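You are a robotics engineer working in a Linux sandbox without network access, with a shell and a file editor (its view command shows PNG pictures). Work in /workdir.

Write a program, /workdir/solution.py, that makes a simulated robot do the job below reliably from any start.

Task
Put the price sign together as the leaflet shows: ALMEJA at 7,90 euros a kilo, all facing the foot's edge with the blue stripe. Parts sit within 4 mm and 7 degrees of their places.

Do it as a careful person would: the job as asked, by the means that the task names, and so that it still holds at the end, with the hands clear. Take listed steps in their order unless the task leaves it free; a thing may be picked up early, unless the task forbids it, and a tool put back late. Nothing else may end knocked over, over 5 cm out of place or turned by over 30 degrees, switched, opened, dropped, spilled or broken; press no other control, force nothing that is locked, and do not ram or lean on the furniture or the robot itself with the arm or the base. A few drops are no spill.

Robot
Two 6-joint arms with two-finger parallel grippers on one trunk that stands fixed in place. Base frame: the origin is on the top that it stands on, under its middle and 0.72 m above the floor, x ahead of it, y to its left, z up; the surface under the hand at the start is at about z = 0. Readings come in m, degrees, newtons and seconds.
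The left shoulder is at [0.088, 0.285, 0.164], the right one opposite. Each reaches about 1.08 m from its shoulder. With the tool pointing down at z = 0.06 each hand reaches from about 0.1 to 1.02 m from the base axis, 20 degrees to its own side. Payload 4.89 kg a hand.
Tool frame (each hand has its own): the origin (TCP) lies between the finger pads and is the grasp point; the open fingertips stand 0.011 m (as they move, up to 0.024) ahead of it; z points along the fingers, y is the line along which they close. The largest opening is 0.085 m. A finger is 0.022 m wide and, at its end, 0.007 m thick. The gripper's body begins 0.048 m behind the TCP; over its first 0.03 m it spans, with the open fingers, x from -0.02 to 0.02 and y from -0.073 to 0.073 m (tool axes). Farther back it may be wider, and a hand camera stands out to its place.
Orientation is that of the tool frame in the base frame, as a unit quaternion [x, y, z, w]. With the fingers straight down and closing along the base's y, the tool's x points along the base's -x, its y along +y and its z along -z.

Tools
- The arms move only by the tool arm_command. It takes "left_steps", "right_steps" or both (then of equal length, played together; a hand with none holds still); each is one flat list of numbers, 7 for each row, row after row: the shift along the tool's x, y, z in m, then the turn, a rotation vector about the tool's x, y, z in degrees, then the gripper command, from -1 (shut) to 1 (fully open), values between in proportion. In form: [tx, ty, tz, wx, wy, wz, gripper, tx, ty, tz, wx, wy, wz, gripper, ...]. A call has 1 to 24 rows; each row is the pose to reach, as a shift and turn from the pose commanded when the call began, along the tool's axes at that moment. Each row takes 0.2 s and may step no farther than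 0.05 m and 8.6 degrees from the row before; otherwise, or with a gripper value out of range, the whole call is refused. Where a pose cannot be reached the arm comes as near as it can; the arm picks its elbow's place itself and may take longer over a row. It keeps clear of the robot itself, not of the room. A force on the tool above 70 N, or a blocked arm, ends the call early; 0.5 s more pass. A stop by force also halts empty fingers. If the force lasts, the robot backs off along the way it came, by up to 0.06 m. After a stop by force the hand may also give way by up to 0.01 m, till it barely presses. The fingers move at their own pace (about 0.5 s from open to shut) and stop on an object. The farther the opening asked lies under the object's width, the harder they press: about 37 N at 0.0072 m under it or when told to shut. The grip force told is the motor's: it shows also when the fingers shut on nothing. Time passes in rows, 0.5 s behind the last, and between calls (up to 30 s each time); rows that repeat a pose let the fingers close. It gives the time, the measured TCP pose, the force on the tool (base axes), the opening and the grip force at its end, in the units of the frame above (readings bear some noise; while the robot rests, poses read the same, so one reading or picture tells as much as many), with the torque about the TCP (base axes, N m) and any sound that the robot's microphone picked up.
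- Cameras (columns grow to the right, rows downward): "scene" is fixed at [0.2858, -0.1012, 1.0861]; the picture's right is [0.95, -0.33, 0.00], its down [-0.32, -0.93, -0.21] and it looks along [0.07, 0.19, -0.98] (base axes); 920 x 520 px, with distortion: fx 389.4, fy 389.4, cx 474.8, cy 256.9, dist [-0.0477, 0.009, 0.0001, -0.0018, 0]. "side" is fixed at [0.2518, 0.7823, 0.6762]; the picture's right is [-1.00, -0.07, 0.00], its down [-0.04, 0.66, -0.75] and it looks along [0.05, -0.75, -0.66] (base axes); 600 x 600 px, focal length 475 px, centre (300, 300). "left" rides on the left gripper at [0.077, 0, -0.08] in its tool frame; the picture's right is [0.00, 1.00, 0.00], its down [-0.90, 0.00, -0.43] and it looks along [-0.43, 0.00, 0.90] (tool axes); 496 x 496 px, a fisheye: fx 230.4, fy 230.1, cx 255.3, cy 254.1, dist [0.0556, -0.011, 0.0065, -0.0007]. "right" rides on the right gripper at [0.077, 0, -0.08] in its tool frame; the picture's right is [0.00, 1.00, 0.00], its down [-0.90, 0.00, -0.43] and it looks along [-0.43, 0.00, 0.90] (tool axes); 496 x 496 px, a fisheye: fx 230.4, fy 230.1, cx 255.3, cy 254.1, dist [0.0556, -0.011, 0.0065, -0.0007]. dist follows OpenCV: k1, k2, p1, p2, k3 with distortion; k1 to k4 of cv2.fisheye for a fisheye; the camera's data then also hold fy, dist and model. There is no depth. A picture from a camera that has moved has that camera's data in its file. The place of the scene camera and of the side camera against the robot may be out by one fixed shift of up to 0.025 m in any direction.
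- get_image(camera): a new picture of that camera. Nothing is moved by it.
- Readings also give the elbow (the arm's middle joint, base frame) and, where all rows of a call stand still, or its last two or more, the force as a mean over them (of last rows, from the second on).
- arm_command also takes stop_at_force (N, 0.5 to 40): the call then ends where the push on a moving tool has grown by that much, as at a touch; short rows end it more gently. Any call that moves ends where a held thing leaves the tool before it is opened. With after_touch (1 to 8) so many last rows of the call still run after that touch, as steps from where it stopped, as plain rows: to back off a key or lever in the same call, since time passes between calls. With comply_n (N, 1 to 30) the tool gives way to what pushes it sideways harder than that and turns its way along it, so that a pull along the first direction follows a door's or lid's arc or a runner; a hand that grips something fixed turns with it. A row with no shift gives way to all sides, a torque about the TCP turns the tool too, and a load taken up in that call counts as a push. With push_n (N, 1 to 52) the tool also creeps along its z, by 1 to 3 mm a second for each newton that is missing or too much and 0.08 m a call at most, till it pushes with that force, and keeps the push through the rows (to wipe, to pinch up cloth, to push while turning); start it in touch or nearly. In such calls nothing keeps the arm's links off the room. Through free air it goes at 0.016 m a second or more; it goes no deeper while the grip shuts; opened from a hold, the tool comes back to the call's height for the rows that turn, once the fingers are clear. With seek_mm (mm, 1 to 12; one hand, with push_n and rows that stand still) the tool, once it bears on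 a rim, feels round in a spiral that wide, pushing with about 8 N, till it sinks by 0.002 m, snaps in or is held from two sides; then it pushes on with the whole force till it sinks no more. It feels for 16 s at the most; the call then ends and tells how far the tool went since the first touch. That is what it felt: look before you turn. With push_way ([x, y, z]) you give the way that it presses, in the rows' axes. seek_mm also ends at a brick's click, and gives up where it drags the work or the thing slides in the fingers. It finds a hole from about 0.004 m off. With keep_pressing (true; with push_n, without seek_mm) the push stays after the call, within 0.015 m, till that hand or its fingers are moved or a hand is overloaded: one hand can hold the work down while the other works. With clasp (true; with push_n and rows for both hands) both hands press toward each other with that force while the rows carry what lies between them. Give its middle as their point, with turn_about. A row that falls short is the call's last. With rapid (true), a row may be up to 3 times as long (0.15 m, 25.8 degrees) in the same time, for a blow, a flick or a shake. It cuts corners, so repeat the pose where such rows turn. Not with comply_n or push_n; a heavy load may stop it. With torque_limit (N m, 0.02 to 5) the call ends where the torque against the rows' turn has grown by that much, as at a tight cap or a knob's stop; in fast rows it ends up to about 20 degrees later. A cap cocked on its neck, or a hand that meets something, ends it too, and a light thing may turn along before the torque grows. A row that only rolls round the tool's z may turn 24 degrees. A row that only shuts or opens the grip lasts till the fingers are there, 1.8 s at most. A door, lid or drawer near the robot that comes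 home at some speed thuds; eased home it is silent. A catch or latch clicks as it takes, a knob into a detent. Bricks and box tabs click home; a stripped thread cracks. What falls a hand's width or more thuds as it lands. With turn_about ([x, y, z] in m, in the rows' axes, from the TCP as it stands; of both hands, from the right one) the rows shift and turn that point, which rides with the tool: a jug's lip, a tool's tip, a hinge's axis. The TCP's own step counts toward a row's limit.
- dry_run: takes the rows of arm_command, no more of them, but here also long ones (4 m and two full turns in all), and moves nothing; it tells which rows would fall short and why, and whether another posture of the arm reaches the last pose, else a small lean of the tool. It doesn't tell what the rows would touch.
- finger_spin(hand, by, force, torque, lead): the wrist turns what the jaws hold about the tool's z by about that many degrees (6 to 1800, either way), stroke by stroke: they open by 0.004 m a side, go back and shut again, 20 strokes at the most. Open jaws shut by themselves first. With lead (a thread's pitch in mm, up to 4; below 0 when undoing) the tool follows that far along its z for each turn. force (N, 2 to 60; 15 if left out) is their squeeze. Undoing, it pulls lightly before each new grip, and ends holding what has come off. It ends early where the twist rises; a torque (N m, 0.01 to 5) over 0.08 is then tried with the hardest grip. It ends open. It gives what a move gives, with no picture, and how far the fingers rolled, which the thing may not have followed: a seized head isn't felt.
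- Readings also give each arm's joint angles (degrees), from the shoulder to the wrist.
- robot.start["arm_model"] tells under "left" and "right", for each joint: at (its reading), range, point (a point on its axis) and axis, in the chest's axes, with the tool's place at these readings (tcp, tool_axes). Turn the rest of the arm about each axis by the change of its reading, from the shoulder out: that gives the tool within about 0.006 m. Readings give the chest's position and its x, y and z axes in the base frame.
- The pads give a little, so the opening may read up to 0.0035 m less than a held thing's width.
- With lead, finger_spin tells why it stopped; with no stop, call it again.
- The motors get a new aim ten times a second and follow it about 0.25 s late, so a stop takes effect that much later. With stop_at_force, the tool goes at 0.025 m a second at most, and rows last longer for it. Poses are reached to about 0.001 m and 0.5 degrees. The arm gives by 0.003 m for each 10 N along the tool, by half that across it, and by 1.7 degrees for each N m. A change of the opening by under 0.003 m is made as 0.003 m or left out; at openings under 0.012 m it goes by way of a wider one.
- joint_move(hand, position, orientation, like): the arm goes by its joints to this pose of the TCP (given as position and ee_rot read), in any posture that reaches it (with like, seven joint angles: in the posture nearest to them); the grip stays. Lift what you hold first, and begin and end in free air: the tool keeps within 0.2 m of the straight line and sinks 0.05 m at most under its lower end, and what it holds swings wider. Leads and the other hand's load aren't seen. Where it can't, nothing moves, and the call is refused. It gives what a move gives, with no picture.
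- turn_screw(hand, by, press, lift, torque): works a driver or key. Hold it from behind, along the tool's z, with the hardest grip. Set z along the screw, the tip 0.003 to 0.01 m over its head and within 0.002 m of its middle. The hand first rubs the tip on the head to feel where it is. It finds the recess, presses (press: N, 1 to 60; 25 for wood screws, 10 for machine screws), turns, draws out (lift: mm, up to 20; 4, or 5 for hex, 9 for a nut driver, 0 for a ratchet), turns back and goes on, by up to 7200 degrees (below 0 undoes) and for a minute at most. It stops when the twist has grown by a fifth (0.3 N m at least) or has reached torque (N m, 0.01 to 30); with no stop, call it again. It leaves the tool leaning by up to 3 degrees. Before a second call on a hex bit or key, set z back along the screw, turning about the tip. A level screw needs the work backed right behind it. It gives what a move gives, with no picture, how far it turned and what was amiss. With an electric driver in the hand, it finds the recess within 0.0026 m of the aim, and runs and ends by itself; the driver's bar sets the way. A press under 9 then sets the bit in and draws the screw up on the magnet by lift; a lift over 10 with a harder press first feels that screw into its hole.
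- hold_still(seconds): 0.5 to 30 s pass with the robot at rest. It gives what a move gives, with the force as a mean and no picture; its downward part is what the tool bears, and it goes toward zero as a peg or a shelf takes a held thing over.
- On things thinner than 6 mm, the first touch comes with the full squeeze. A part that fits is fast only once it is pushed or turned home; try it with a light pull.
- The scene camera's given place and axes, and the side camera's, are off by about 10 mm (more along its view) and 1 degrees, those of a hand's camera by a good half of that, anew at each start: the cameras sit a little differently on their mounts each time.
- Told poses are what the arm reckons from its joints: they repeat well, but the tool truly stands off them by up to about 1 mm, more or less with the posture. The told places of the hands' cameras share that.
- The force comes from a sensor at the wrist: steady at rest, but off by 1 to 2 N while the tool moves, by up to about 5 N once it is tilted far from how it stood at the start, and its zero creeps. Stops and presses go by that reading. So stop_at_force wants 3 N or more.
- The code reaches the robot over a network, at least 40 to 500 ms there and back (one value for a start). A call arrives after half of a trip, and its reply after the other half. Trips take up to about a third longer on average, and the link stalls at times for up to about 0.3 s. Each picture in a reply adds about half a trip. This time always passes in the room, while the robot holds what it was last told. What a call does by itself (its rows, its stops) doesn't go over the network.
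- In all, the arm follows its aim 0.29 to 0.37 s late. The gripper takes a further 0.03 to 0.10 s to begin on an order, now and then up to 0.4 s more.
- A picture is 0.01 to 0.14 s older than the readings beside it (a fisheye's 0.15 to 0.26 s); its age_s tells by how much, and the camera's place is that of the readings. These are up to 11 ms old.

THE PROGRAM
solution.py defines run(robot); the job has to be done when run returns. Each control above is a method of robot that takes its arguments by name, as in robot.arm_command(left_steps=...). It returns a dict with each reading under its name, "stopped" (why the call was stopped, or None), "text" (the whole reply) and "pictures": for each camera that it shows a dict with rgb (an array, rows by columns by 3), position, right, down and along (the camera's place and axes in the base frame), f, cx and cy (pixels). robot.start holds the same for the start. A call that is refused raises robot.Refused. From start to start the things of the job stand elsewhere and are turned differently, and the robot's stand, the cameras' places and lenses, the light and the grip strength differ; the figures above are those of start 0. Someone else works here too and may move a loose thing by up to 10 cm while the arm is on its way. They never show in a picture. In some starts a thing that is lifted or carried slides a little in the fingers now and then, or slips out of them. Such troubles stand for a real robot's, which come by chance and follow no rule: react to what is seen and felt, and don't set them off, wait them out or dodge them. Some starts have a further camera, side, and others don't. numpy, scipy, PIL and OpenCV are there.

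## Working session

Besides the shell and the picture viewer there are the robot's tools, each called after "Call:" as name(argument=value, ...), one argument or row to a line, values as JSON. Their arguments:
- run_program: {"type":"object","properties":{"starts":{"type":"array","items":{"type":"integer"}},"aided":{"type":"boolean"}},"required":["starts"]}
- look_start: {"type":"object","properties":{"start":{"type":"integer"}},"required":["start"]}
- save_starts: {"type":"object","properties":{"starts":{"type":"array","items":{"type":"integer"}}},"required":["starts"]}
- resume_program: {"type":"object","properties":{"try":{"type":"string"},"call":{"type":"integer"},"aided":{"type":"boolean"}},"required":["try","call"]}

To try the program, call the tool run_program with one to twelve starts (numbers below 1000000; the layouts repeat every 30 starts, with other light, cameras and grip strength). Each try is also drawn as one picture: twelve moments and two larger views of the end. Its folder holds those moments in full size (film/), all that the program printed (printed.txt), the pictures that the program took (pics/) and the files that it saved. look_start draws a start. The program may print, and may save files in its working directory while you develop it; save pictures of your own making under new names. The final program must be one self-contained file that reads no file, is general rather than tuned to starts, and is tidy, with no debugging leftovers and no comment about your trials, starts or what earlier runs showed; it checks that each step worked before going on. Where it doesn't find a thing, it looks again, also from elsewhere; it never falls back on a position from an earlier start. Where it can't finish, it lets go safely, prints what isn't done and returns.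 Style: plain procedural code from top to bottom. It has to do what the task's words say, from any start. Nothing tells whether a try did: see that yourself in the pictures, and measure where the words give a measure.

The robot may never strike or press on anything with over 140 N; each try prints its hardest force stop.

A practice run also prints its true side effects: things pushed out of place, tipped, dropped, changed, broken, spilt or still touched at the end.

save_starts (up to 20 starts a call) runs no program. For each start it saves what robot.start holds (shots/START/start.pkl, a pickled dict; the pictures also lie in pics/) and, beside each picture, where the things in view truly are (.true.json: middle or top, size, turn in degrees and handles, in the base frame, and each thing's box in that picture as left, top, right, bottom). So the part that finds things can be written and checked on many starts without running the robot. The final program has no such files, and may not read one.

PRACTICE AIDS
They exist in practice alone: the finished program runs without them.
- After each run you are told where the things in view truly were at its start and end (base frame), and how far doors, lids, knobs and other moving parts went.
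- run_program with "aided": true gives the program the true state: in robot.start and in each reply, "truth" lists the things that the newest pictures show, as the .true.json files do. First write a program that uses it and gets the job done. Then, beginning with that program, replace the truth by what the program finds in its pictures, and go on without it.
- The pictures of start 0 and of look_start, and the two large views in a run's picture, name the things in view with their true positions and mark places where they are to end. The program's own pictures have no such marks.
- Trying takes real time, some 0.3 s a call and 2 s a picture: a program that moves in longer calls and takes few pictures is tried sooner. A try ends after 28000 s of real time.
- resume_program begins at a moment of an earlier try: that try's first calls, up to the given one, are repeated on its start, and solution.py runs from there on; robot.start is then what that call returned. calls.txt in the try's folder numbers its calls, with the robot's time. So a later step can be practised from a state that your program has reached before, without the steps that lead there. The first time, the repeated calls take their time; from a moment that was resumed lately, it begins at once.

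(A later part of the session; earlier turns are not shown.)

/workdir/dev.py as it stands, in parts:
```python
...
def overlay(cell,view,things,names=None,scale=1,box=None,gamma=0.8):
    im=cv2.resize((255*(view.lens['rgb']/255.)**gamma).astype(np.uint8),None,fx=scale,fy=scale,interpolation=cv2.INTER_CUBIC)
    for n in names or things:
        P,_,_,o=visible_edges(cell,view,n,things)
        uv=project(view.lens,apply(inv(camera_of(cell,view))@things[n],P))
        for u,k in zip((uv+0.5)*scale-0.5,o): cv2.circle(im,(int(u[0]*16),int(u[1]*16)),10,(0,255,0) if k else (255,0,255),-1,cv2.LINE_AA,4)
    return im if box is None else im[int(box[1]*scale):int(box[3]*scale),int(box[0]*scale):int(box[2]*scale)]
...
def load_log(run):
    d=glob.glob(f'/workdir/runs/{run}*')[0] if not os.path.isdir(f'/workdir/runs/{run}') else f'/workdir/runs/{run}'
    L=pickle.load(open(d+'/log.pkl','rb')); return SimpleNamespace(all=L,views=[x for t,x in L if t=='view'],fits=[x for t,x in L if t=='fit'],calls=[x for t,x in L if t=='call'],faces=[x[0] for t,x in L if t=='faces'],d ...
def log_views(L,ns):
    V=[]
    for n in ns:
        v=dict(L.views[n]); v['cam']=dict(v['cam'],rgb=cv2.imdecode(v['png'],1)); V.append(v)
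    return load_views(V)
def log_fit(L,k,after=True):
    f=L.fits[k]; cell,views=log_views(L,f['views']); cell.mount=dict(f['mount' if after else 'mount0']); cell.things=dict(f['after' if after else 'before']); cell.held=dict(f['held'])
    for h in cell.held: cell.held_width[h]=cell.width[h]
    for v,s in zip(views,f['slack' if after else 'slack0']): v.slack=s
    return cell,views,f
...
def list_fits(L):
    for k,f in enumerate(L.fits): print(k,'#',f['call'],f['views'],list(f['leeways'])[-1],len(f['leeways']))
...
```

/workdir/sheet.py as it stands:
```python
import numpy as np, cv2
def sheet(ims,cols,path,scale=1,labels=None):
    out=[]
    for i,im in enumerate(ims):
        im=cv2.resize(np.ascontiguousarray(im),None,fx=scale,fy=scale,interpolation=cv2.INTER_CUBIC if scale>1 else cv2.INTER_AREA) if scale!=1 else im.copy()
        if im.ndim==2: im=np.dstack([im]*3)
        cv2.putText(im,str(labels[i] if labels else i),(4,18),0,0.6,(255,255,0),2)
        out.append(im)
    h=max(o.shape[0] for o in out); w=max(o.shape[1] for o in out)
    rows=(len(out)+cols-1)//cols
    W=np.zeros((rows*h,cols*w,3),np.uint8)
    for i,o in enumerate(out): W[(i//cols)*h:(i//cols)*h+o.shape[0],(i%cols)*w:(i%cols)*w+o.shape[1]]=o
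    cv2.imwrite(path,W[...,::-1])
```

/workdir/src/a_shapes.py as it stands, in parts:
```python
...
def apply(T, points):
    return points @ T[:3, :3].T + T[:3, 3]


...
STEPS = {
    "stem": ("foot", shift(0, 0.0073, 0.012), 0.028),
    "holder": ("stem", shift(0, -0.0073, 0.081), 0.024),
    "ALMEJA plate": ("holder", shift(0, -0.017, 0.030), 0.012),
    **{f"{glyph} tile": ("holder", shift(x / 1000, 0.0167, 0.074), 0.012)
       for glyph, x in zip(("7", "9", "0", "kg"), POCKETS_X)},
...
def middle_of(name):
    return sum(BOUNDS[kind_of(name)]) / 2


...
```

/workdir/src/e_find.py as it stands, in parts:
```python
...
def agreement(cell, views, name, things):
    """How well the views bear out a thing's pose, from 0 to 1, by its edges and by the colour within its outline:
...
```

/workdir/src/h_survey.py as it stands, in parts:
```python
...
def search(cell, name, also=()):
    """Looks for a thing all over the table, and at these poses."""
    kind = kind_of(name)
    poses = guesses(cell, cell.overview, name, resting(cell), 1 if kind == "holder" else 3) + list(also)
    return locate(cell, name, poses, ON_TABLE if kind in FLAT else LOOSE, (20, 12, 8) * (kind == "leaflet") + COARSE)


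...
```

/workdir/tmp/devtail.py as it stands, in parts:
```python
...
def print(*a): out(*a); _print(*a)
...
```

View /workdir/runs/012_start0/film.png

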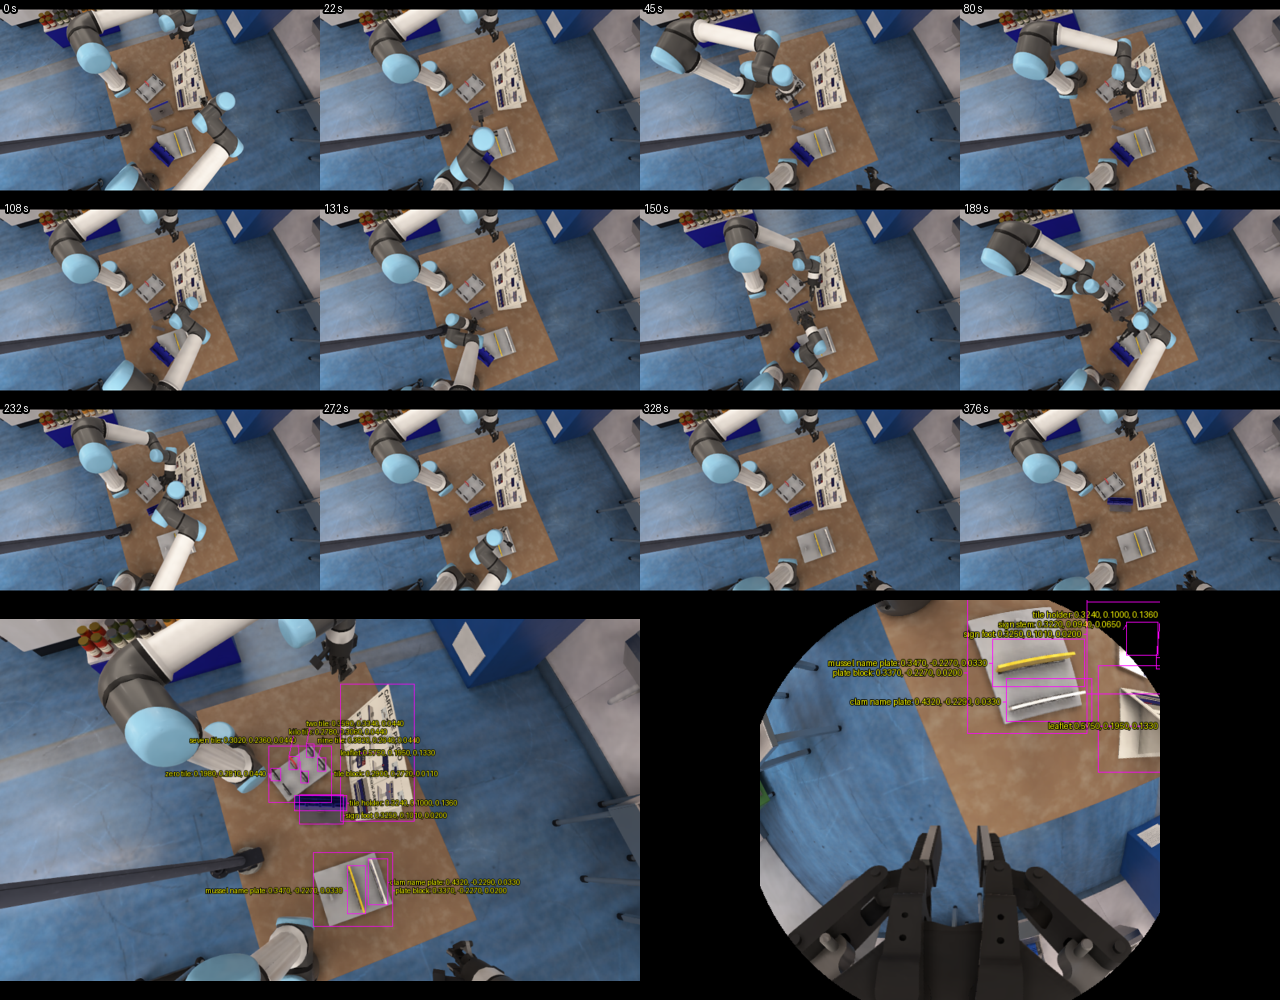

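```bash
cd /workdir && export OMP_NUM_THREADS=1 && cat > s20.py <<'E'
import dev
from dev import *
dev.note=lambda *a: print(*a)
L=load_log('012_start0'); list_fits(L)
E
python s20.py | tail -12; cat runs/012_start1/notes.txt | cut -c1-230
```

```text
11 # 65 [20] holder 1
12 # 77 [21, 22] holder 1
13 # 77 [21, 22] foot 1
14 # 77 [21, 22] holder 3
15 # 84 [23, 24, 25] holder 1
16 # 84 [23, 24, 25] foot 1
17 # 84 [23, 24, 25] holder 3
18 # 90 [26, 27] foot 1
19 # 90 [26, 27] foot 3
20 # 93 [28] ALMEJA plate 2
21 # 95 [29] ALMEJA plate 2
22 # 97 [30] ALMEJA plate 2
#36 plan holder left w13 at[ 0 17 60] lean15 -> w13 at[ 0 17 60] lean15
#43 closed holder 0.0004885 0.013 0.013 foot:0.72 leaflet:0.72 holder:0.63 ALMEJA plate:0.40 stem:0.62 holder:0.68/0.69 ~holder:0.69/0.70 ~plate block:0.50/0.43 ~foot:0.62/0.63
#70 plan stem right w24 at[ 0  3 73] lean22 => w24 at[ 0  4 52] lean15
#77 closed stem 0.0003366 0 0.024 foot:0.71 leaflet:0.77 holder:0.74 ALMEJA plate:0.43 stem:0.68 stem:0.67/0.42 ~plate block:0.51/0.36 ~foot:0.57/0.44
#79 TROUBLE
Trying again: the right hand did not get the stem.
#98 plan stem right w24 at[ 0  2 52] lean7 => w24 at[ 0  3 73] lean15
#106 closed stem 0.0007032 0.0245 0.024 foot:0.72 leaflet:0.67 holder:0.74 ALMEJA plate:0.42 stem:0.64 stem:0.57/0.37 ~foot:0.57/0.34
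#115 held stem [-1.2, 1.1, -0.1, 4.1, 0.0, -0.3]
#118 closed stem 0.001004 0.0245 0.024 stem:0.37/0.33
#126 held stem [0.6, 0.2, -1.4, 0.3, 0.4, -1.4]
#126 high stem [-0.4, 3.2, 72.6, 0.6, 0.1, 1.5] stem:0.44/0.36 foot:0.49/0.46 ~holder:0.57/0.53 ~plate block:0.48/0.38 ~foot:0.45/0.34 ~tile block:0.56/0.53
#134 held stem [0.7, 0.0, -1.1, -0.0, -0.4, 0.3]
#134 low stem [0.9, -1.5, 35.9, -0.5, -0.3, -0.7] stem:0.43/0.39 foot:0.49/0.47
#136 in stem 0.004922 [-0.2, 0.7, 1.9, 0.1, 0.1, 0.1]
#140 done stem [1.1, 1.9, 1.5, 0.9, -0.7, -1.2] foot:0.54/0.53 stem:0.35/0.33
#140 plan holder left w13 at[ 0 17 60] lean0 -> w13 at[ 0 17 60] lean0
#146 closed holder 0.0005296 0.0133 0.013 holder:0.70/0.71 ~holder:0.70/0.70 ~tile block:0.57/0.47
#156 held holder [-0.5, 0.8, 0.2, -0.1, -0.3, -0.0]
#156 high holder [0.9, -0.1, 70.5, -0.0, -0.2, -0.5] holder:0.68/0.61 foot:0.60/0.58 ~foot:0.60/0.57 ~tile block:0.63/0.56 ~plate block:0.61/0.38
#162 held holder [-0.4, -0.4, 1.2, 0.2, 0.4, -0.1]
#162 low holder [-0.6, 0.0, 29.5, -0.3, 0.8, 0.1] holder:0.59/0.53 foot:0.56/0.52
#164 in holder 0.001846 [-0.4, -0.2, -1.2, -0.0, -0.0, -0.3]
#168 done holder [-0.2, 0.4, -0.7, -0.1, 0.6, -0.3] holder:0.62/0.58 holder:0.62/0.58
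#172 print ALMEJA plate 85.82 ALMEJA plate:0.53/0.23
#172 plan ALMEJA plate right w6 at[ 0  0 25] lean1 -> w6 at[ 0  0 25] lean1
#179 closed ALMEJA plate 0.0001362 0.0061 0.006 ALMEJA plate:0.41/0.14 ~plate block:0.65/0.60
#187 held ALMEJA plate [1.9, 0.2, 0.6, 1.1, -1.1, -0.0]
#187 high ALMEJA plate [-1.2, 1.1, 68.6, -1.0, -0.3, -0.1] ALMEJA plate:0.65/0.56 holder:0.68/0.64 ~holder:0.67/0.62 ~plate block:0.61/0.49 ~foot:0.65/0.60 ~tile block:0.61/0.61
#193 held ALMEJA plate [0.0, -0.6, -0.5, -1.4, -0.1, 0.1]
#193 low ALMEJA plate [-0.3, 1.2, 18.2, 1.5, -0.3, -0.4] ALMEJA plate:0.79/0.63 holder:0.70/0.67
#195 in ALMEJA plate 0.001768 [-0.1, -0.1, -1.2, -0.1, -0.1, 0.1]
#199 done ALMEJA plate [-0.3, -1.5, -0.6, -1.4, -0.2, -0.1] holder:0.64/0.58 ALMEJA plate:0.68/0.58
#203 print unread 0 tile 123.7 unread 5 tile:0.75/0.77
#203 figure 9 0.9082 0 0.773
#203 print unread 2 tile 119.4
#203 figure 4 0.7922 9 0.6087
#203 print unread 5 tile 107.4
#203 figure 0 0.8853 9 0.7695
#206 print unread 1 tile 118.8 unread 1 tile:0.76/0.78
#206 figure 7 0.8904 2 0.8004
#206 print kg tile 108.1
#206 plan 7 tile left w6 at[ 0  0 18] lean0 -> w6 at[ 0  0 18] lean1
#213 closed 7 tile 0.0003673 0.0061 0.006 7 tile:0.51/0.47 ~tile block:0.71/0.70
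#220 held 7 tile [-0.4, 0.2, -0.6, 0.3, -1.2, 0.4]
#220 high 7 tile [1.3, -1.5, 74.4, 0.9, -0.7, -0.7] 7 tile:0.47/0.42 holder:0.51/0.49 ~holder:0.51/0.49 ~plate block:0.65/0.42 ~foot:0.64/0.63 ~tile block:0.68/0.64
#226 held 7 tile [-0.2, -0.5, 1.2, 0.0, -1.0, 0.5]
#226 low 7 tile [0.7, -0.3, 17.7, 0.2, -1.0, -0.2] 7 tile:0.45/0.41 holder:0.52/0.48
#228 in 7 tile 0.002657 [-0.6, 0.3, -0.4, -0.3, 0.1, 0.3]
#232 done 7 tile [-0.1, 0.5, 0.0, 0.7, 0.8, 1.3] holder:0.59/0.55 7 tile:0.54/0.44
#232 plan 9 tile left w6 at[ 0  0 18] lean0 -> w6 at[ 0  0 18] lean0
#240 closed 9 tile 0.000414 0.0061 0.006 9 tile:0.54/0.46 ~foot:0.29/0.27 ~tile block:0.75/0.70
#247 held 9 tile [-0.8, 0.3, 0.3, 0.2, 0.4, 0.7]
#247 high 9 tile [-0.3, -1.0, 71.0, 0.4, 0.0, -0.9] 9 tile:0.47/0.47 holder:0.53/0.48 ~holder:0.52/0.48 ~plate block:0.66/0.45 ~foot:0.64/0.62 ~tile block:0.66/0.60
#253 held 9 tile [0.2, -0.2, 1.0, -1.2, -0.2, -0.3]
#253 low 9 tile [-1.0, 1.6, 18.5, 0.8, 0.2, 0.5] 9 tile:0.43/0.38 holder:0.54/0.48
#255 in 9 tile 0.003799 [-0.1, -0.1, 0.8, -0.3, -0.2, -0.1]
#259 done 9 tile [0.7, -0.5, -0.5, 0.0, 0.2, -0.4] holder:0.59/0.50 9 tile:0.49/0.39
#259 plan 0 tile left w6 at[ 0  0 44] lean15 -> w6 at[ 0  0 44] lean15
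#266 closed 0 tile 0.0007129 0.0061 0.006 0 tile:0.60/0.61 ~tile block:0.74/0.71
#273 held 0 tile [0.0, -0.1, 0.3, 0.0, -0.4, -0.3]
#273 high 0 tile [1.2, -0.7, 69.8, 0.8, -0.8, -0.3] 0 tile:0.54/0.42 holder:0.59/0.59 ~holder:0.59/0.58 ~plate block:0.73/0.53 ~foot:0.61/0.60 ~tile block:0.72/0.67
#279 held 0 tile [-0.8, -1.3, 1.8, -2.1, 1.6, 1.1]
#279 low 0 tile [-0.9, 1.4, 17.8, 1.6, 2.0, -2.6] 0 tile:0.47/0.45 holder:0.61/0.57
#281 in 0 tile 0.01248 [0.4, -0.0, 9.5, -0.3, 0.0, -0.1]
#282 TROUBLE
Trying again: the 0 tile did not go in.
#282 plan 0 tile left w6 at[ 0  0 45] lean14 -> w6 at[ 0  0 45] lean14
#287 held 0 tile [0.7, 0.9, -0.7, 2.3, -1.6, -1.9]
#287 high 0 tile [2.0, -2.8, 71.2, -2.0, -1.2, 1.1] 0 tile:0.52/0.51 holder:0.52/0.47 ~holder:0.51/0.45 ~plate block:0.66/0.49 ~foot:0.69/0.65 ~tile block:0.73/0.69
#293 held 0 tile [-0.0, 0.2, 1.6, -0.5, 0.7, 0.3]
#293 low 0 tile [-1.7, 2.8, 17.3, -0.4, 0.7, 0.9] 0 tile:0.50/0.42 holder:0.53/0.48
#295 in 0 tile 0.002739 [0.7, 0.1, -0.3, 0.0, -0.1, 0.1]
#299 done 0 tile [0.7, 0.9, -0.1, 1.0, -0.9, 1.1] holder:0.57/0.53 0 tile:0.48/0.40
#299 plan kg tile left w6 at[ 0  0 18] lean15 -> w6 at[ 0  0 18] lean15
#306 closed kg tile 0.0007065 0.0061 0.006 kg tile:0.64/0.62 ~tile block:0.73/0.71
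#313 held kg tile [-0.7, 0.1, -0.6, 0.2, 0.1, 0.1]
#313 high kg tile [0.3, -0.6, 70.0, -0.4, -0.4, 0.3] kg tile:0.70/0.64 holder:0.57/0.55 ~holder:0.56/0.55 ~plate block:0.71/0.50 ~foot:0.69/0.68 ~tile block:0.71/0.66
#319 held kg tile [0.2, 1.2, 0.2, -0.4, -0.2, -0.9]
#319 low kg tile [-0.1, 0.8, 17.8, 0.6, 0.4, 0.4] kg tile:0.62/0.62 holder:0.59/0.57
#321 in kg tile 0.002688 [-0.1, 0.0, -0.3, -0.0, 0.0, -0.2]
#325 done kg tile [-0.5, 1.5, -0.6, 0.8, -0.1, -0.1] holder:0.63/0.61 kg tile:0.67/0.60
#329 final stem [-0.4, 0.4, 2.5, 0.3, 0.5, 0.8] holder:0.67/0.68
#329 final holder [-0.7, 0.1, 0.5, 0.0, 0.2, 0.6] holder:0.67/0.68
#329 final ALMEJA plate [-0.4, -0.4, -0.3, 0.3, 0.1, 0.2] ALMEJA plate:0.79/0.84
#329 final 7 tile [-0.7, 0.2, -0.9, -1.2, -0.0, 1.3] 7 tile:0.49/0.50
#329 final 9 tile [-0.1, 1.1, -0.7, -0.0, -0.1, -0.2] 9 tile:0.39/0.39
#329 final 0 tile [0.6, 1.1, -1.0, 0.3, -0.3, -0.2] 0 tile:0.44/0.43
#329 final kg tile [-0.0, 1.5, -0.6, 0.7, -0.6, -0.4] kg tile:0.63/0.64
The sign is put together.
cpu 150 pics 97 calls 332
```

```bash
cd /workdir && export OMP_NUM_THREADS=1 && cat > s20.py <<'E'
import dev
from dev import *
dev.note=lambda *a: print(*a)
L=load_log('012_start0')
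cell,views,f=log_fit(L,20)
ims=[overlay(cell,views[0],cell.things,scale=0.8)]
c2,V=log_views(L,range(31,39))
_,_,f=log_fit(L,19); c2.mount=f['mount']
for v in V: ims.append(overlay(c2,v,{k:f['after'][k] for k in ('foot','holder','stem')},scale=0.8))
sheet(ims[:8],4,'tmp/s.png',0.8)
c2.things=f['after']
for v in V: print(agreement(c2,[v],'holder',f['after']))
E
python s20.py
```

```text
namespace(whole=np.float64(0.664289601557441), least=np.float64(0.6803505336414903), points=np.float64(155.79999999999995))
namespace(whole=np.float64(0.6176381022917572), least=np.float64(0.6151110950771161), points=np.float64(279.99999999999983))
namespace(whole=np.float64(0.6596131121094941), least=np.float64(0.6579814756313539), points=np.float64(291.9999999999999))
namespace(whole=np.float64(0.0), least=np.float64(0.0), points=np.float64(0.0))
namespace(whole=np.float64(0.6811317433136498), least=np.float64(0.7074775094301657), points=np.float64(137.8))
namespace(whole=np.float64(0.6325482989481541), least=np.float64(0.6335847645200228), points=np.float64(316.8000000000002))
namespace(whole=np.float64(0.5694197432657371), least=np.float64(0.5573364971263066), points=np.float64(232.0))
namespace(whole=np.float64(0.0), least=np.float64(0.0), points=np.float64(0.0))
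```

View /workdir/tmp/s.png

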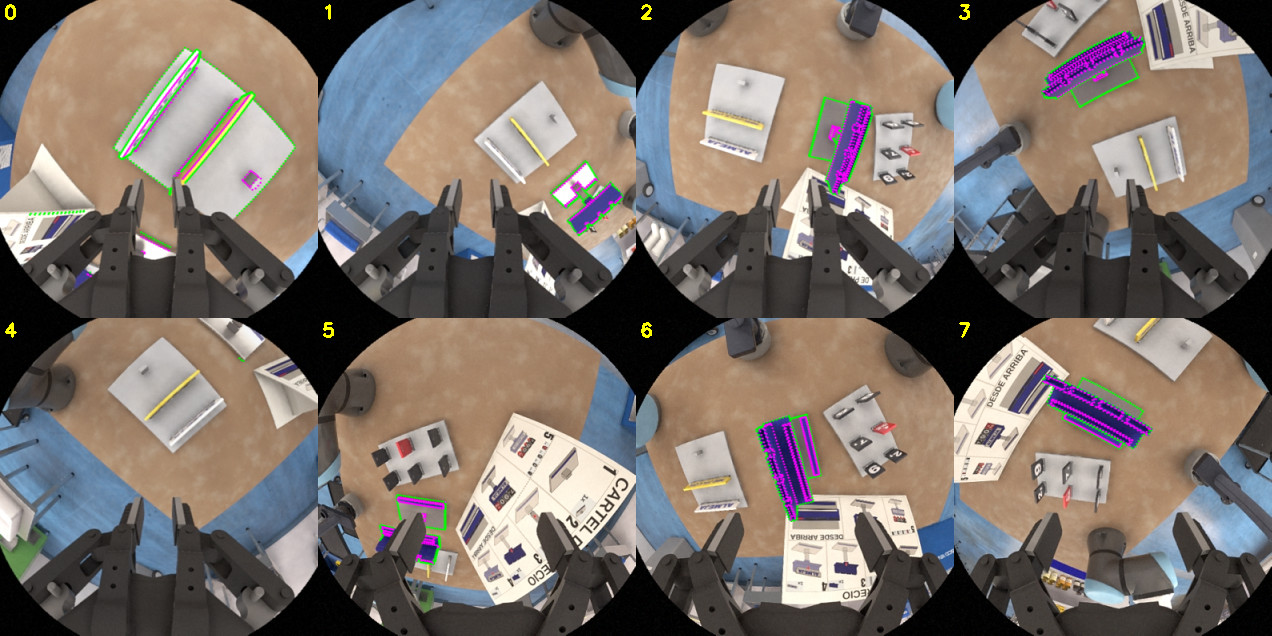

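```bash
cd /workdir && grep -v "^Trying" runs/012_start2/notes.txt | sed 's/ ~.*//' | cut -c1-200 | grep -v "print\|figure" | head -70
```

```text
#36 plan stem left w24 at[ 0 -2 52] lean29 -> w24 at[ 0 -2 52] lean60
#45 closed stem 0.0005666 0.024 0.024 foot:0.75 leaflet:0.84 holder:0.70 ALMEJA plate:0.42 stem:0.81 stem:0.75/0.47
#53 held stem [0.5, -0.1, -0.6, 0.2, -0.4, 0.1]
#53 high stem [0.4, -1.0, 71.0, 0.4, -0.4, 0.4] stem:0.44/0.35 foot:0.71/0.63
#60 held stem [-0.7, -0.3, 1.1, -0.3, -0.5, 0.1]
#60 low stem [0.1, 0.0, 35.7, 0.5, 0.1, -0.0] stem:0.51/0.48 foot:0.65/0.60
#62 in stem 0.02854 [0.4, -0.3, 25.6, -0.1, -0.1, -0.0]
#63 TROUBLE
#63 plan stem left w24 at[ 0 -1 52] lean61 -> w24 at[ 0 -1 52] lean61
#68 held stem [-0.6, -0.1, -0.7, -0.4, -1.4, 0.7]
#68 high stem [-0.2, 0.1, 69.7, -0.3, 0.4, 0.0] stem:0.41/0.31 foot:0.70/0.63
#76 held stem [0.0, -0.4, 1.2, -0.7, -0.7, 0.4]
#76 low stem [-0.3, -0.1, 33.1, 0.9, 0.2, -0.8] stem:0.44/0.38 foot:0.65/0.62
#78 in stem 0.00233 [-0.5, -0.1, -0.6, -0.2, 0.2, 0.1]
#82 done stem [0.1, 1.2, 1.6, 0.1, -0.2, -0.6] foot:0.59/0.52 stem:0.36/0.31
#82 plan holder right w18 at[  0 -13  33] lean31 => w13 at[ 0 17 60] lean15
#89 closed holder 0.0006461 0.0168 0.0176 holder:0.69/0.69
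#98 held holder [-1.2, 1.5, 0.7, 0.5, -0.1, -0.2]
#101 closed holder 0.0008944 0.0127 0.013 holder:0.69/0.58
#109 held holder [0.4, 1.6, -1.0, -0.0, -0.2, -0.3]
#109 high holder [-0.7, -0.0, 71.5, -0.4, -0.3, -0.2] holder:0.76/0.74 foot:0.66/0.58
#115 held holder [1.1, 0.0, 4.7, 0.2, 0.2, 0.2]
#115 low holder [0.3, 1.3, 26.7, 0.1, 0.1, 0.1] holder:0.74/0.74 foot:0.68/0.60
#117 in holder 0.004638 [-0.4, 0.2, 1.6, 0.2, 0.1, -0.4]
#121 done holder [-0.1, 0.6, 1.4, -0.3, -0.1, -0.5] holder:0.72/0.65 holder:0.72/0.65
#125 plan ALMEJA plate right w6 at[ 0  0 25] lean0 -> w6 at[ 0  0 25] lean0
#131 closed ALMEJA plate 0.0001359 0.006 0.006 ALMEJA plate:0.49/0.45
#138 held ALMEJA plate [-1.1, 0.8, 0.1, 1.2, -0.2, 0.1]
#138 high ALMEJA plate [1.0, 1.0, 68.9, -0.8, -0.3, -0.0] ALMEJA plate:0.68/0.66 holder:0.69/0.67
#144 held ALMEJA plate [0.0, 0.3, 4.0, -2.2, 0.1, -0.0]
#144 low ALMEJA plate [-0.1, 1.9, 15.7, 2.5, 0.3, -0.1] ALMEJA plate:0.73/0.72 holder:0.69/0.68
#146 in ALMEJA plate 0.001498 [-0.2, 0.5, -1.5, 0.3, 0.1, -0.3]
#150 done ALMEJA plate [-0.4, -1.1, -0.9, -0.8, -0.0, -0.1] holder:0.63/0.59 ALMEJA plate:0.77/0.75
#157 plan 7 tile left w6 at[ 0  0 18] lean0 -> w6 at[ 0  0 18] lean0
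#164 closed 7 tile 0.0006949 0.006 0.006 7 tile:0.57/0.55
#171 held 7 tile [0.8, 0.6, -1.0, -0.3, -0.3, -0.4]
#171 high 7 tile [1.1, 2.3, 72.2, -0.0, -0.4, 0.7] 7 tile:0.53/0.48 holder:0.70/0.65
#177 held 7 tile [-0.3, -0.0, 1.4, 0.0, 0.5, 0.0]
#177 low 7 tile [-1.1, -0.6, 18.4, -0.3, 0.8, -0.6] 7 tile:0.57/0.50 holder:0.69/0.70
#179 in 7 tile 0.002089 [-0.2, 0.3, -0.9, 0.3, -0.2, 0.1]
#183 done 7 tile [0.2, 0.2, -0.1, 0.4, -0.0, -0.3] holder:0.65/0.62 7 tile:0.69/0.66
#186 plan 9 tile left w6 at[ 0  0 18] lean1 -> w6 at[ 0  0 18] lean0
#192 closed 9 tile 0.0004287 0.006 0.006 9 tile:0.56/0.55
#199 held 9 tile [0.2, 1.0, -0.9, -0.7, -0.1, -0.5]
#199 high 9 tile [0.6, 1.1, 70.7, 0.7, -0.1, 0.5] 9 tile:0.42/0.40 holder:0.70/0.67
#206 held 9 tile [0.0, -0.0, -0.1, -0.1, -0.7, 0.1]
#206 low 9 tile [1.1, 0.1, 18.4, -0.1, -1.0, 0.1] 9 tile:0.47/0.47 holder:0.71/0.67
#208 in 9 tile 0.003595 [-0.3, 0.7, 0.5, -0.0, -0.0, -0.3]
#212 done 9 tile [-0.2, 1.1, -0.3, 0.9, 0.2, -0.4] holder:0.76/0.71 9 tile:0.61/0.47
#212 plan 0 tile left w6 at[ 0  0 18] lean0 -> w6 at[ 0  0 18] lean0
#219 closed 0 tile 0.0009393 0.006 0.006 0 tile:0.48/0.25
#223 STOP stopped in row 5 (left hand): the held thing left the tool; the comman
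#223 TROUBLE
#243 plan holder left w13 at[ 0 17 60] lean15 -> w13 at[ 0 17 60] lean15
#247 TROUBLE foot:0.46 leaflet:0.78 stem:0.14 holder:0.25 ALMEJA plate:0.25 ALMEJA plate:0.29 holder:0.04/0.02
#269 TROUBLE foot:0.48 leaflet:0.79 stem:0.17 holder:0.25 ALMEJA plate:0.27 ALMEJA plate:0.40
#289 TROUBLE foot:0.46 leaflet:0.79 stem:0.12 holder:0.20 ALMEJA plate:0.19 stem:0.30 ALMEJA plate:0.21
#308 plan holder left w32 at[ 0  2 12] lean16 -> w32 at[ 0  2 12] lean16
#311 TROUBLE foot:0.48 leaflet:0.79 holder:0.35 ALMEJA plate:0.24 stem:0.29 ALMEJA plate:0.35
#311 plan holder left w32 at[ 0  8 12] lean14 -> w32 at[ 0  8 12] lean14
#313 STOP stopped in row 10 (left hand): the held thing left the tool; the comma
#313 TROUBLE
Not done: stem, holder, ALMEJA plate, 7 tile, 9 tile, 0 tile, kg tile.
cpu 141 pics 97 calls 316
```

```bash
cd /workdir && grep -v "^Trying" runs/012_start3/notes.txt | sed 's/ ~.*//' | cut -c1-200 | grep -v "print\|figure" | awk 'NR<=14 || NR>=44' | head -60
```

```text
#36 plan stem right w24 at[ 0  2 53] lean30 -> w24 at[ 0  2 53] lean60
#44 closed stem 0.0005135 0.024 0.024 foot:0.71 leaflet:0.71 holder:0.68 ALMEJA plate:0.39 stem:0.73 stem:0.54/0.32
#53 held stem [-2.1, 0.8, 1.6, 0.2, -1.5, -0.0]
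#53 high stem [-0.1, 2.6, 68.5, 1.8, -0.4, -0.1] stem:0.39/0.27 foot:0.55/0.49
#59 held stem [0.0, 0.8, 0.5, 0.1, -0.3, -0.1]
#59 low stem [-0.2, -0.6, 34.9, -0.4, 0.2, -0.5] stem:0.43/0.39 foot:0.61/0.57
#61 in stem 0.02915 [-0.0, -0.1, 26.1, 0.1, -0.1, -0.0]
#62 TROUBLE
#62 plan stem right w24 at[ 0  1 55] lean61 -> w24 at[ 0  1 55] lean61
#66 held stem [-1.8, 0.6, 1.0, 0.9, 0.1, -0.5]
#66 high stem [0.1, -0.8, 68.8, -0.4, -0.0, 1.3] stem:0.36/0.32 foot:0.58/0.52
#72 held stem [0.9, 0.0, 0.6, -0.2, -0.4, 0.5]
#72 low stem [-0.2, -0.1, 34.7, 0.3, -0.3, -0.6] stem:0.35/0.29 foot:0.60/0.56
#74 in stem 0.001717 [0.1, -0.3, -1.2, -0.3, -0.1, -0.1]
#200 held 9 tile [-0.1, 0.2, -0.5, -0.2, 0.8, -0.3]
#200 high 9 tile [2.5, 0.5, 71.4, -0.4, -0.7, 0.4] 9 tile:0.49/0.47 holder:0.53/0.44
#206 held 9 tile [-0.5, -0.0, 1.9, 0.3, -0.5, 0.4]
#206 low 9 tile [-1.0, 0.4, 18.0, 0.5, 0.6, -1.0] 9 tile:0.47/0.38 holder:0.56/0.47
#208 in 9 tile 0.002705 [-0.4, 0.6, -0.5, -0.2, -0.2, 0.2]
#212 done 9 tile [-1.2, 0.1, -0.7, 0.4, -0.1, -0.0] holder:0.62/0.55 9 tile:0.46/0.46
#212 plan 0 tile left w6 at[ 0  0 44] lean1 -> w6 at[ 0  0 44] lean0
#219 closed 0 tile 0.0008873 0.0059 0.006 0 tile:0.53/0.25
#226 held 0 tile [-2.6, 0.2, 16.9, -0.2, 1.8, -0.2]
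#226 high 0 tile [-0.6, 0.2, 54.5, 0.4, 2.3, -1.6] 0 tile:0.62/0.61 holder:0.48/0.44
#226 TROUBLE
#226 plan 0 tile left w6 at[-2  0 61] lean0 -> w6 at[-2  0 61] lean2
#230 held 0 tile [0.4, -0.6, 0.1, -0.4, -0.1, -0.8]
#230 high 0 tile [0.4, -0.5, 69.9, -0.0, -0.0, -0.3] 0 tile:0.56/0.47 holder:0.46/0.45
#236 held 0 tile [0.9, -0.5, 1.5, -1.3, -0.1, -0.4]
#236 low 0 tile [-1.2, 0.9, 18.1, 1.1, 0.4, -0.3] 0 tile:0.50/0.49 holder:0.52/0.50
#238 in 0 tile 0.002736 [0.0, 0.9, -0.3, 0.2, 0.0, 0.2]
#242 done 0 tile [-0.9, -0.0, -0.6, 0.0, 0.5, -1.4] holder:0.58/0.54 0 tile:0.54/0.49
#242 plan kg tile left w6 at[ 0  0 18] lean0 -> w6 at[ 0  0 18] lean1
#248 closed kg tile 0.0008563 0.0059 0.006 kg tile:0.76/0.77
#255 held kg tile [3.0, 0.7, -0.3, 0.2, -1.3, 0.1]
#255 high kg tile [-2.2, -0.3, 69.8, 0.4, -1.3, -0.2] kg tile:0.72/0.75 holder:0.49/0.47
#261 held kg tile [0.4, 0.4, 1.5, -0.2, 0.8, -0.4]
#261 low kg tile [-0.7, 1.9, 18.5, -0.3, 1.1, 0.9] kg tile:0.64/0.59 holder:0.57/0.53
#263 in kg tile 0.002448 [0.5, 0.2, -0.6, -0.1, -0.1, -0.1]
#267 done kg tile [-0.4, 1.6, -0.6, 0.9, 0.3, 0.5] holder:0.55/0.56 kg tile:0.65/0.66
#271 final stem [-0.2, 1.4, -0.5, 1.0, -0.2, 1.8] holder:0.61/0.64
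#271 final holder [-0.2, 1.2, 3.3, -0.1, 0.0, 0.5] holder:0.61/0.64
#271 TROUBLE
#290 plan holder left w13 at[-68  17  60] lean86 -> w13 at[-68  17  60] lean30
#294 TROUBLE foot:0.46 leaflet:0.75 stem:0.10 holder:0.06 holder:0.36 ALMEJA plate:0.22 ALMEJA plate:0.22 holder:0.00/0.00
#315 plan holder left w13 at[22 17 60] lean32 -> w13 at[22 17 60] lean32
#319 TROUBLE foot:0.44 leaflet:0.77 stem:0.06 holder:0.38 ALMEJA plate:0.22 stem:0.42 ALMEJA plate:0.27 holder:0.00/0.00
#341 TROUBLE foot:0.42 leaflet:0.71 holder:0.28 ALMEJA plate:0.23 stem:0.47 ALMEJA plate:0.20
#359 plan holder left w32 at[ 0  2 12] lean12 -> w32 at[ 0  2 12] lean12
#363 TROUBLE foot:0.48 leaflet:0.81 holder:0.42 ALMEJA plate:0.23 stem:0.59 ALMEJA plate:0.16 holder:0.00/0.00
#383 plan stem right w12 at[ 0  0 42] lean16 -> w12 at[ 0  0 42] lean15
#387 STOP stopped in row 5 (right hand): the force on the tool passed its limit 
#387 SOUND heard: thud, thud, thud
#387 TROUBLE foot:0.37 leaflet:0.80 holder:0.12 ALMEJA plate:0.22 stem:0.36 ALMEJA plate:0.29
Not done: stem, holder, ALMEJA plate, 7 tile, 9 tile, 0 tile, kg tile.
cpu 170 pics 124 calls 390
```

```bash
cd /workdir && export OMP_NUM_THREADS=1 && cat > s21.py <<'E'
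import dev
from dev import *
L=load_log('012_start2')
c=[c for c in L.calls if c['truth']]
print(c[15]['n'],c[15]['truth'][:3])
for c in L.calls:
    if 219<=c['n']<=223: print(c['n'],c['kw'],c['text'][:700].replace('\n',' | '))
E
python s21.py | cut -c1-900
```

```text
56 [{'name': 'sign foot', 'centre': [0.203, -0.052, 0.02], 'size': [0.17, 0.115, 0.04], 'yaw': -33.0, 'tilt': 0, 'foot_top_z': [0.0, 0.04]}, {'name': 'sign stem', 'centre': [0.207, -0.046, 0.099], 'size': [0.024, 0.012, 0.105], 'yaw': -33.0, 'tilt': 1, 'foot_top_z': [0.046, 0.152]}, {'name': 'tile holder', 'centre': [0.245, -0.303, 0.036], 'size': [0.182, 0.048, 0.086], 'yaw': -93.0, 'tilt': 82, 'foot_top_z': [0.007, 0.066]}]
219 {} clock: 634.9 | left_position: [0.3003, 0.2139, 0.0555] | left_ee_rot: [0.736, 0.677, -0.01, 0.006] | left_wrist_force: [-0.6, 0.0, 0.3] | left_mean force: [-0.72, -0.16, 0.38] | left_ft_torque: [0.02, -0.09, 0.01] | left_gripper_width: 0.006 | left_grip_force: 26.8 | left_joint angles: [14.5, -11.9, 0.0, 147.9, 135.9, 88.7, -80.3] | left_elbow: [-0.027, 0.4348, 0.58] | right_position: [0.3128, -0.0412, 0.2479] | right_ee_rot: [0.456, 0.76, -0.386, -0.255] | right_wrist_force: [1.7, -0.7, -1.2] | right_mean force: [1.77, -0.79, -1.16] | right_ft_torque: [-0.05, 0.26, -0.22] | right_gripper_width: 0.018 | right_grip_force: 0.0 | right_joint angles: [34.9, 24.9, 0.0, 77.1, 47.3, 82.4, 92.9] | right_elbow: [0.203, -0.312, 0.5499] | 
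220 {'stop_at_force': 15} clock: 637.0 | left_position: [0.3002, 0.2133, 0.0749] | left_ee_rot: [0.736, 0.677, -0.01, 0.006] | left_wrist_force: [-0.9, -0.1, 0.5] | left_ft_torque: [0.05, -0.11, 0.02] | left_gripper_width: 0.006 | left_grip_force: 26.6 | left_joint angles: [14.6, -15.1, 0.0, 146.1, 130.9, 88.7, -80.2] | left_elbow: [-0.0491, 0.441, 0.5739] | right_position: [0.3128, -0.0412, 0.2479] | right_ee_rot: [0.456, 0.76, -0.386, -0.255] | right_wrist_force: [1.7, -0.8, -1.3] | right_ft_torque: [-0.04, 0.26, -0.23] | right_gripper_width: 0.018 | right_grip_force: 0.1 | right_joint angles: [34.9, 24.9, 0.0, 77.1, 47.3, 82.4, 92.9] | right_elbow: [0.203, -0.312, 0.5499] | left joints allow a turn about the tool's z of: [90.0, -250.0] | chest posit
221 {} clock: 639.0 | left_position: [0.2996, 0.2136, 0.125] | left_ee_rot: [0.736, 0.677, -0.01, 0.006] | left_wrist_force: [-0.1, 0.1, -0.3] | left_ft_torque: [0.0, -0.01, 0.0] | left_gripper_width: 0.006 | left_grip_force: 26.4 | left_joint angles: [14.6, -21.7, 0.0, 141.0, 119.2, 88.7, -80.2] | left_elbow: [-0.094, 0.453, 0.5592] | right_position: [0.3128, -0.0411, 0.2479] | right_ee_rot: [0.456, 0.76, -0.386, -0.255] | right_wrist_force: [1.8, -0.9, -1.1] | right_ft_torque: [-0.02, 0.26, -0.26] | right_gripper_width: 0.018 | right_grip_force: 0.1 | right_joint angles: [34.9, 24.9, 0.0, 77.1, 47.3, 82.4, 92.9] | right_elbow: [0.203, -0.312, 0.5499] | left joints allow a turn about the tool's z of: [90.0, -250.0] | chest position:
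222 {} clock: 644.5 | left_position: [0.2997, 0.2135, 0.1249] | left_ee_rot: [0.736, 0.677, -0.01, 0.006] | left_wrist_force: [0.0, 0.1, -0.4] | left_mean force: [-0.13, -0.06, -0.3] | left_ft_torque: [-0.01, 0.01, 0.0] | left_gripper_width: 0.006 | left_grip_force: 26.7 | left_joint angles: [14.6, -21.7, 0.0, 141.0, 119.2, 88.7, -80.2] | left_elbow: [-0.094, 0.453, 0.5592] | right_position: [0.4982, -0.4371, 0.3402] | right_ee_rot: [0.175, 0.985, 0.001, 0.002] | right_wrist_force: [0.4, 0.3, 0.2] | right_mean force: [0.47, 0.35, 0.12] | right_ft_torque: [-0.04, 0.06, 0.0] | right_gripper_width: 0.018 | right_grip_force: 0.0 | right_joint angles: [-20.1, -10.2, 0.0, 100.3, 90.3, 89.9, 0.1] | right_elbow: [-0.0091, -0.3871, 0.5821] | ri
223 {} clock: 646.3 | left_position: [0.2999, 0.2102, 0.2025] | left_ee_rot: [0.73, 0.683, -0.008, 0.008] | left_wrist_force: [-0.5, -0.6, 0.8] | left_ft_torque: [0.09, -0.05, 0.01] | left_gripper_width: 0.0 | left_grip_force: 23.1 | left_joint angles: [15.2, -27.2, 0.0, 131.7, 104.8, 88.7, -78.6] | left_elbow: [-0.129, 0.4639, 0.542] | right_position: [0.4982, -0.4369, 0.3402] | right_ee_rot: [0.175, 0.985, 0.001, 0.002] | right_wrist_force: [0.4, 0.5, 0.4] | right_ft_torque: [-0.05, 0.06, -0.01] | right_gripper_width: 0.018 | right_grip_force: 0.0 | right_joint angles: [-20.1, -10.2, 0.0, 100.3, 90.3, 89.9, 0.1] | right_elbow: [-0.008, -0.388, 0.5819] | left joints allow a turn about the tool's z of: [90.0, -250.0] | chest position
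```

```bash
cd /workdir && export OMP_NUM_THREADS=1 && cat >> dev.py <<'E'
TN={'foot':'sign foot','stem':'sign stem','holder':'tile holder','ALMEJA plate':'clam name plate','yellow plate':'mussel name plate','7 tile':'seven tile','9 tile':'nine tile','0 tile':'zero tile','kg tile':'kilo tile','2 tile':'two tile','4 tile':'four tile','tile block':'tile block','plate block':'plate block'}
def truth_at(L,n,back=6):
    d={}
    for c in L.calls:
        if c['truth'] and n-back<=c['n']<=n: d.update({t['name']:t for t in c['truth']})
    return d
def notes_of(L,tag): return [x for t,x in L.all if t=='note' and x[1]==tag]
def fit_before(L,n): return max(k for k,f in enumerate(L.fits) if f['call']<=n)
E
cat > s22.py <<'E'
import dev
from dev import *
for run in sys.argv[1:]:
    L=load_log(run); print(run)
    ins=notes_of(L,'in')
    for n,_,(name,tw) in notes_of(L,'low'):
        f=L.fits[fit_before(L,n)]; tr=truth_at(L,n); A=f['after']; par=STEPS[name][0]
        R=A['foot'][:3,:3]; e={}
        for m in (name,par):
            if TN[m] in tr: e[m]=R.T@(apply(A[m],middle_of(m))-tr[TN[m]]['centre'])*1000
        sh=[x[2][1] for x in ins if x[0]>n][:1]
        print(' ',n,name[:6].ljust(6),'rel',(e[name]-e[par]).round(1) if len(e)==2 else None,'par',e.get(par,np.zeros(3)).round(1),'FAIL' if sh and sh[0]>0.006 else '')
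E
python s22.py 012_start0 012_start1 012_start2 012_start3; python - <<'E'
import sys; sys.path.insert(0,'/workdir')
from dev import *
L=load_log('012_start1')
last=None
for c in L.calls:
    for t in c['truth'] or []:
        if t['name']=='sign stem' and t['centre']!=last and c['n']<110: last=t['centre']; print(c['n'],t['centre'],t['yaw'])
E
```

```text
012_start0
  55 stem   rel [ 0.1 -1.   0.1] par [-0.9 -0.3  0.4] 
  84 holder rel [-0.8  0.4  1.7] par [-0.3 -1.1 -1.5] 
012_start1
  134 stem   rel [0.5 0.3 1.2] par [-0.1 -0.3 -0.7] 
  162 holder rel [-0.8 -0.2 -1.1] par [0.4 1.3 0.5] 
  193 ALMEJA rel [-0.8 -0.4 -0.8] par [ 0.9 -0.   0.9] 
  226 7 tile rel [-0.2 -0.1  0.8] par [ 0.6  0.8 -0.8] 
  253 9 tile rel [-0.4  0.5  1. ] par [ 0.6  0.7 -1. ] 
  279 0 tile rel [ 0.2  0.7 -1.2] par [ 0.4 -0.1 -0.5] FAIL
  293 0 tile rel [ 1.2  0.5 -0.4] par [-0.6  0.1 -1.3] 
  319 kg til rel [ 0.6  0.2 -0.7] par [-0.6  0.4 -0.3] 
012_start2
  60 stem   rel [ 0.1 -0.3  1. ] par [ 0.8  1.4 -0. ] FAIL
  76 stem   rel [-0.2 -0.8 -0.6] par [0.3 1.  0.4] 
  115 holder rel [-1.5  0.   2.2] par [ 1.4  0.6 -1. ] 
  144 ALMEJA rel [-0.3  0.9 -0.1] par [0.6 0.1 1.1] 
  177 7 tile rel [-0.4 -0.5 -0.4] par [ 0.9  0.2 -0.1] 
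  206 9 tile rel [-0.   0.5  0.8] par [0.7 1.  0.6] 
012_start3
  59 stem   rel [-1.1  0.9  1.3] par [ 0.7  1.1 -0. ] FAIL
  72 stem   rel [-0.7  0.3 -0.9] par [-0.3  0.8  0.5] 
  116 holder rel [-0.4  0.4  2.2] par [-0.7  1.1 -1.4] 
  148 ALMEJA rel [-1.4 -0.9  0.4] par [-0.4  1.2  0.4] 
  179 7 tile rel [-0.8 -0.5 -1.3] par [0.3 1.9 0.7] 
  206 9 tile rel [-0.6  0.1  0.4] par [-0.7  1.2  0.2] 
  236 0 tile rel [-0.7  1.  -0.4] par [-0.4  1.3 -0.4] 
  261 kg til rel [ 0.1  0.2 -0.1] par [-0.6  1.9  0.3] 
5 [0.182, -0.15, 0.006] -87.0
82 [0.182, -0.161, 0.006] -92.0
```

```bash
cd /workdir && export OMP_NUM_THREADS=1 && cat > s23.py <<'E'
import dev,re
from dev import *
def rd(t,k):
    m=re.search(k+r': (\[.*?\])',t); return np.array(eval(m.group(1))) if m else None
for run in sys.argv[1:]:
    L=load_log(run); print(run); C={c['n']:c for c in L.calls}
    for n,_,(name,short,tw) in notes_of(L,'in'):
        f=L.fits[fit_before(L,n)]; h=[h for h in f['held']][0]; R=f['after']['foot'][:3,:3]
        a,b=C[n-1]['text'],C[n]['text']
        print(' ',n,name[:6].ljust(6),'z %.1f'%(tw[2]*1000),'dF',(R.T@(rd(b,h+'_wrist_force')-rd(a,h+'_wrist_force'))).round(1),'dT',(R.T@(rd(b,h+'_ft_torque')-rd(a,h+'_ft_torque'))).round(2),[l[:110] for l in b.split('\n') if 'stopp' in l][:1] if short>0.006 else '')
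E
python s23.py 012_start0 012_start1 012_start2 012_start3
```

```text
012_start0
  57 stem   z 0.5 dF [0.3 0.1 1.2] dT [ 0.04  0.01 -0.05] 
  86 holder z 1.9 dF [0.2 0.2 0. ] dT [-0.02 -0.01  0.02] 
012_start1
  136 stem   z 1.9 dF [0.8 0.7 0.4] dT [-0.07 -0.09 -0.02] 
  164 holder z -1.2 dF [-0.3 -0.1  2.1] dT [-0.02  0.01 -0.  ] 
  195 ALMEJA z -1.2 dF [ 0.9 -0.8  2.5] dT [ 0.04  0.02 -0.02] 
  228 7 tile z -0.4 dF [-0.5  0.4  0.6] dT [-0.07 -0.02 -0.  ] 
  255 9 tile z 0.8 dF [-0.4 -0.3  1.3] dT [ 0.08 -0.03  0.01] 
  281 0 tile z 9.5 dF [0.  0.1 0.8] dT [ 0.04 -0.03 -0.01] ['stopped in row 7 (left hand): the force on the tool changed by as much as was asked; the commanded pose now li']
  295 0 tile z -0.3 dF [ 0.4 -0.4  0.5] dT [0.08 0.05 0.01] 
  321 kg til z -0.3 dF [0.1 0.3 0.6] dT [-0.02 -0.11  0.02] 
012_start2
  62 stem   z 25.6 dF [-0.1  0.   0. ] dT [-0.01 -0.03  0.02] ['stopped in row 6 (left hand): the force on the tool changed by as much as was asked; the commanded pose now li']
  78 stem   z -0.6 dF [ 0.2 -0.2  0.6] dT [-0.15 -0.   -0.02] 
  117 holder z 1.6 dF [ 0.4 -0.2  0.7] dT [0.05 0.01 0.03] 
  146 ALMEJA z -1.5 dF [0.2 0.  1.2] dT [-0.01  0.02  0.01] 
  179 7 tile z -0.9 dF [-0.8  0.5  0.1] dT [-0.06  0.01 -0.02] 
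  208 9 tile z 0.5 dF [-0.8  0.5  0.4] dT [-0.04 -0.14  0.01] 
012_start3
  61 stem   z 26.1 dF [-0.2  0.5 -0. ] dT [ 0.01 -0.    0.01] ['stopped in row 5 (right hand): the force on the tool changed by as much as was asked; the commanded pose now l']
  74 stem   z -1.2 dF [-0.2 -0.9  1.6] dT [ 0.01 -0.03  0.04] 
  118 holder z 2.2 dF [ 0.5 -0.4  0.7] dT [ 0.03 -0.02  0.  ] 
  150 ALMEJA z -0.5 dF [-0.6 -0.4  0.7] dT [-0.02 -0.02  0.02] 
  181 7 tile z -1.6 dF [-0.1  0.9  1. ] dT [-0.1   0.01  0.01] 
  208 9 tile z -0.5 dF [ 0.4 -0.3  0.4] dT [ 0.07  0.05 -0.01] 
  238 0 tile z -0.3 dF [-0.3 -0.1  1.5] dT [ 0.06 -0.02  0.01] 
  263 kg til z -0.6 dF [0.9 0.3 1.3] dT [-0.04  0.09  0.02] 
```

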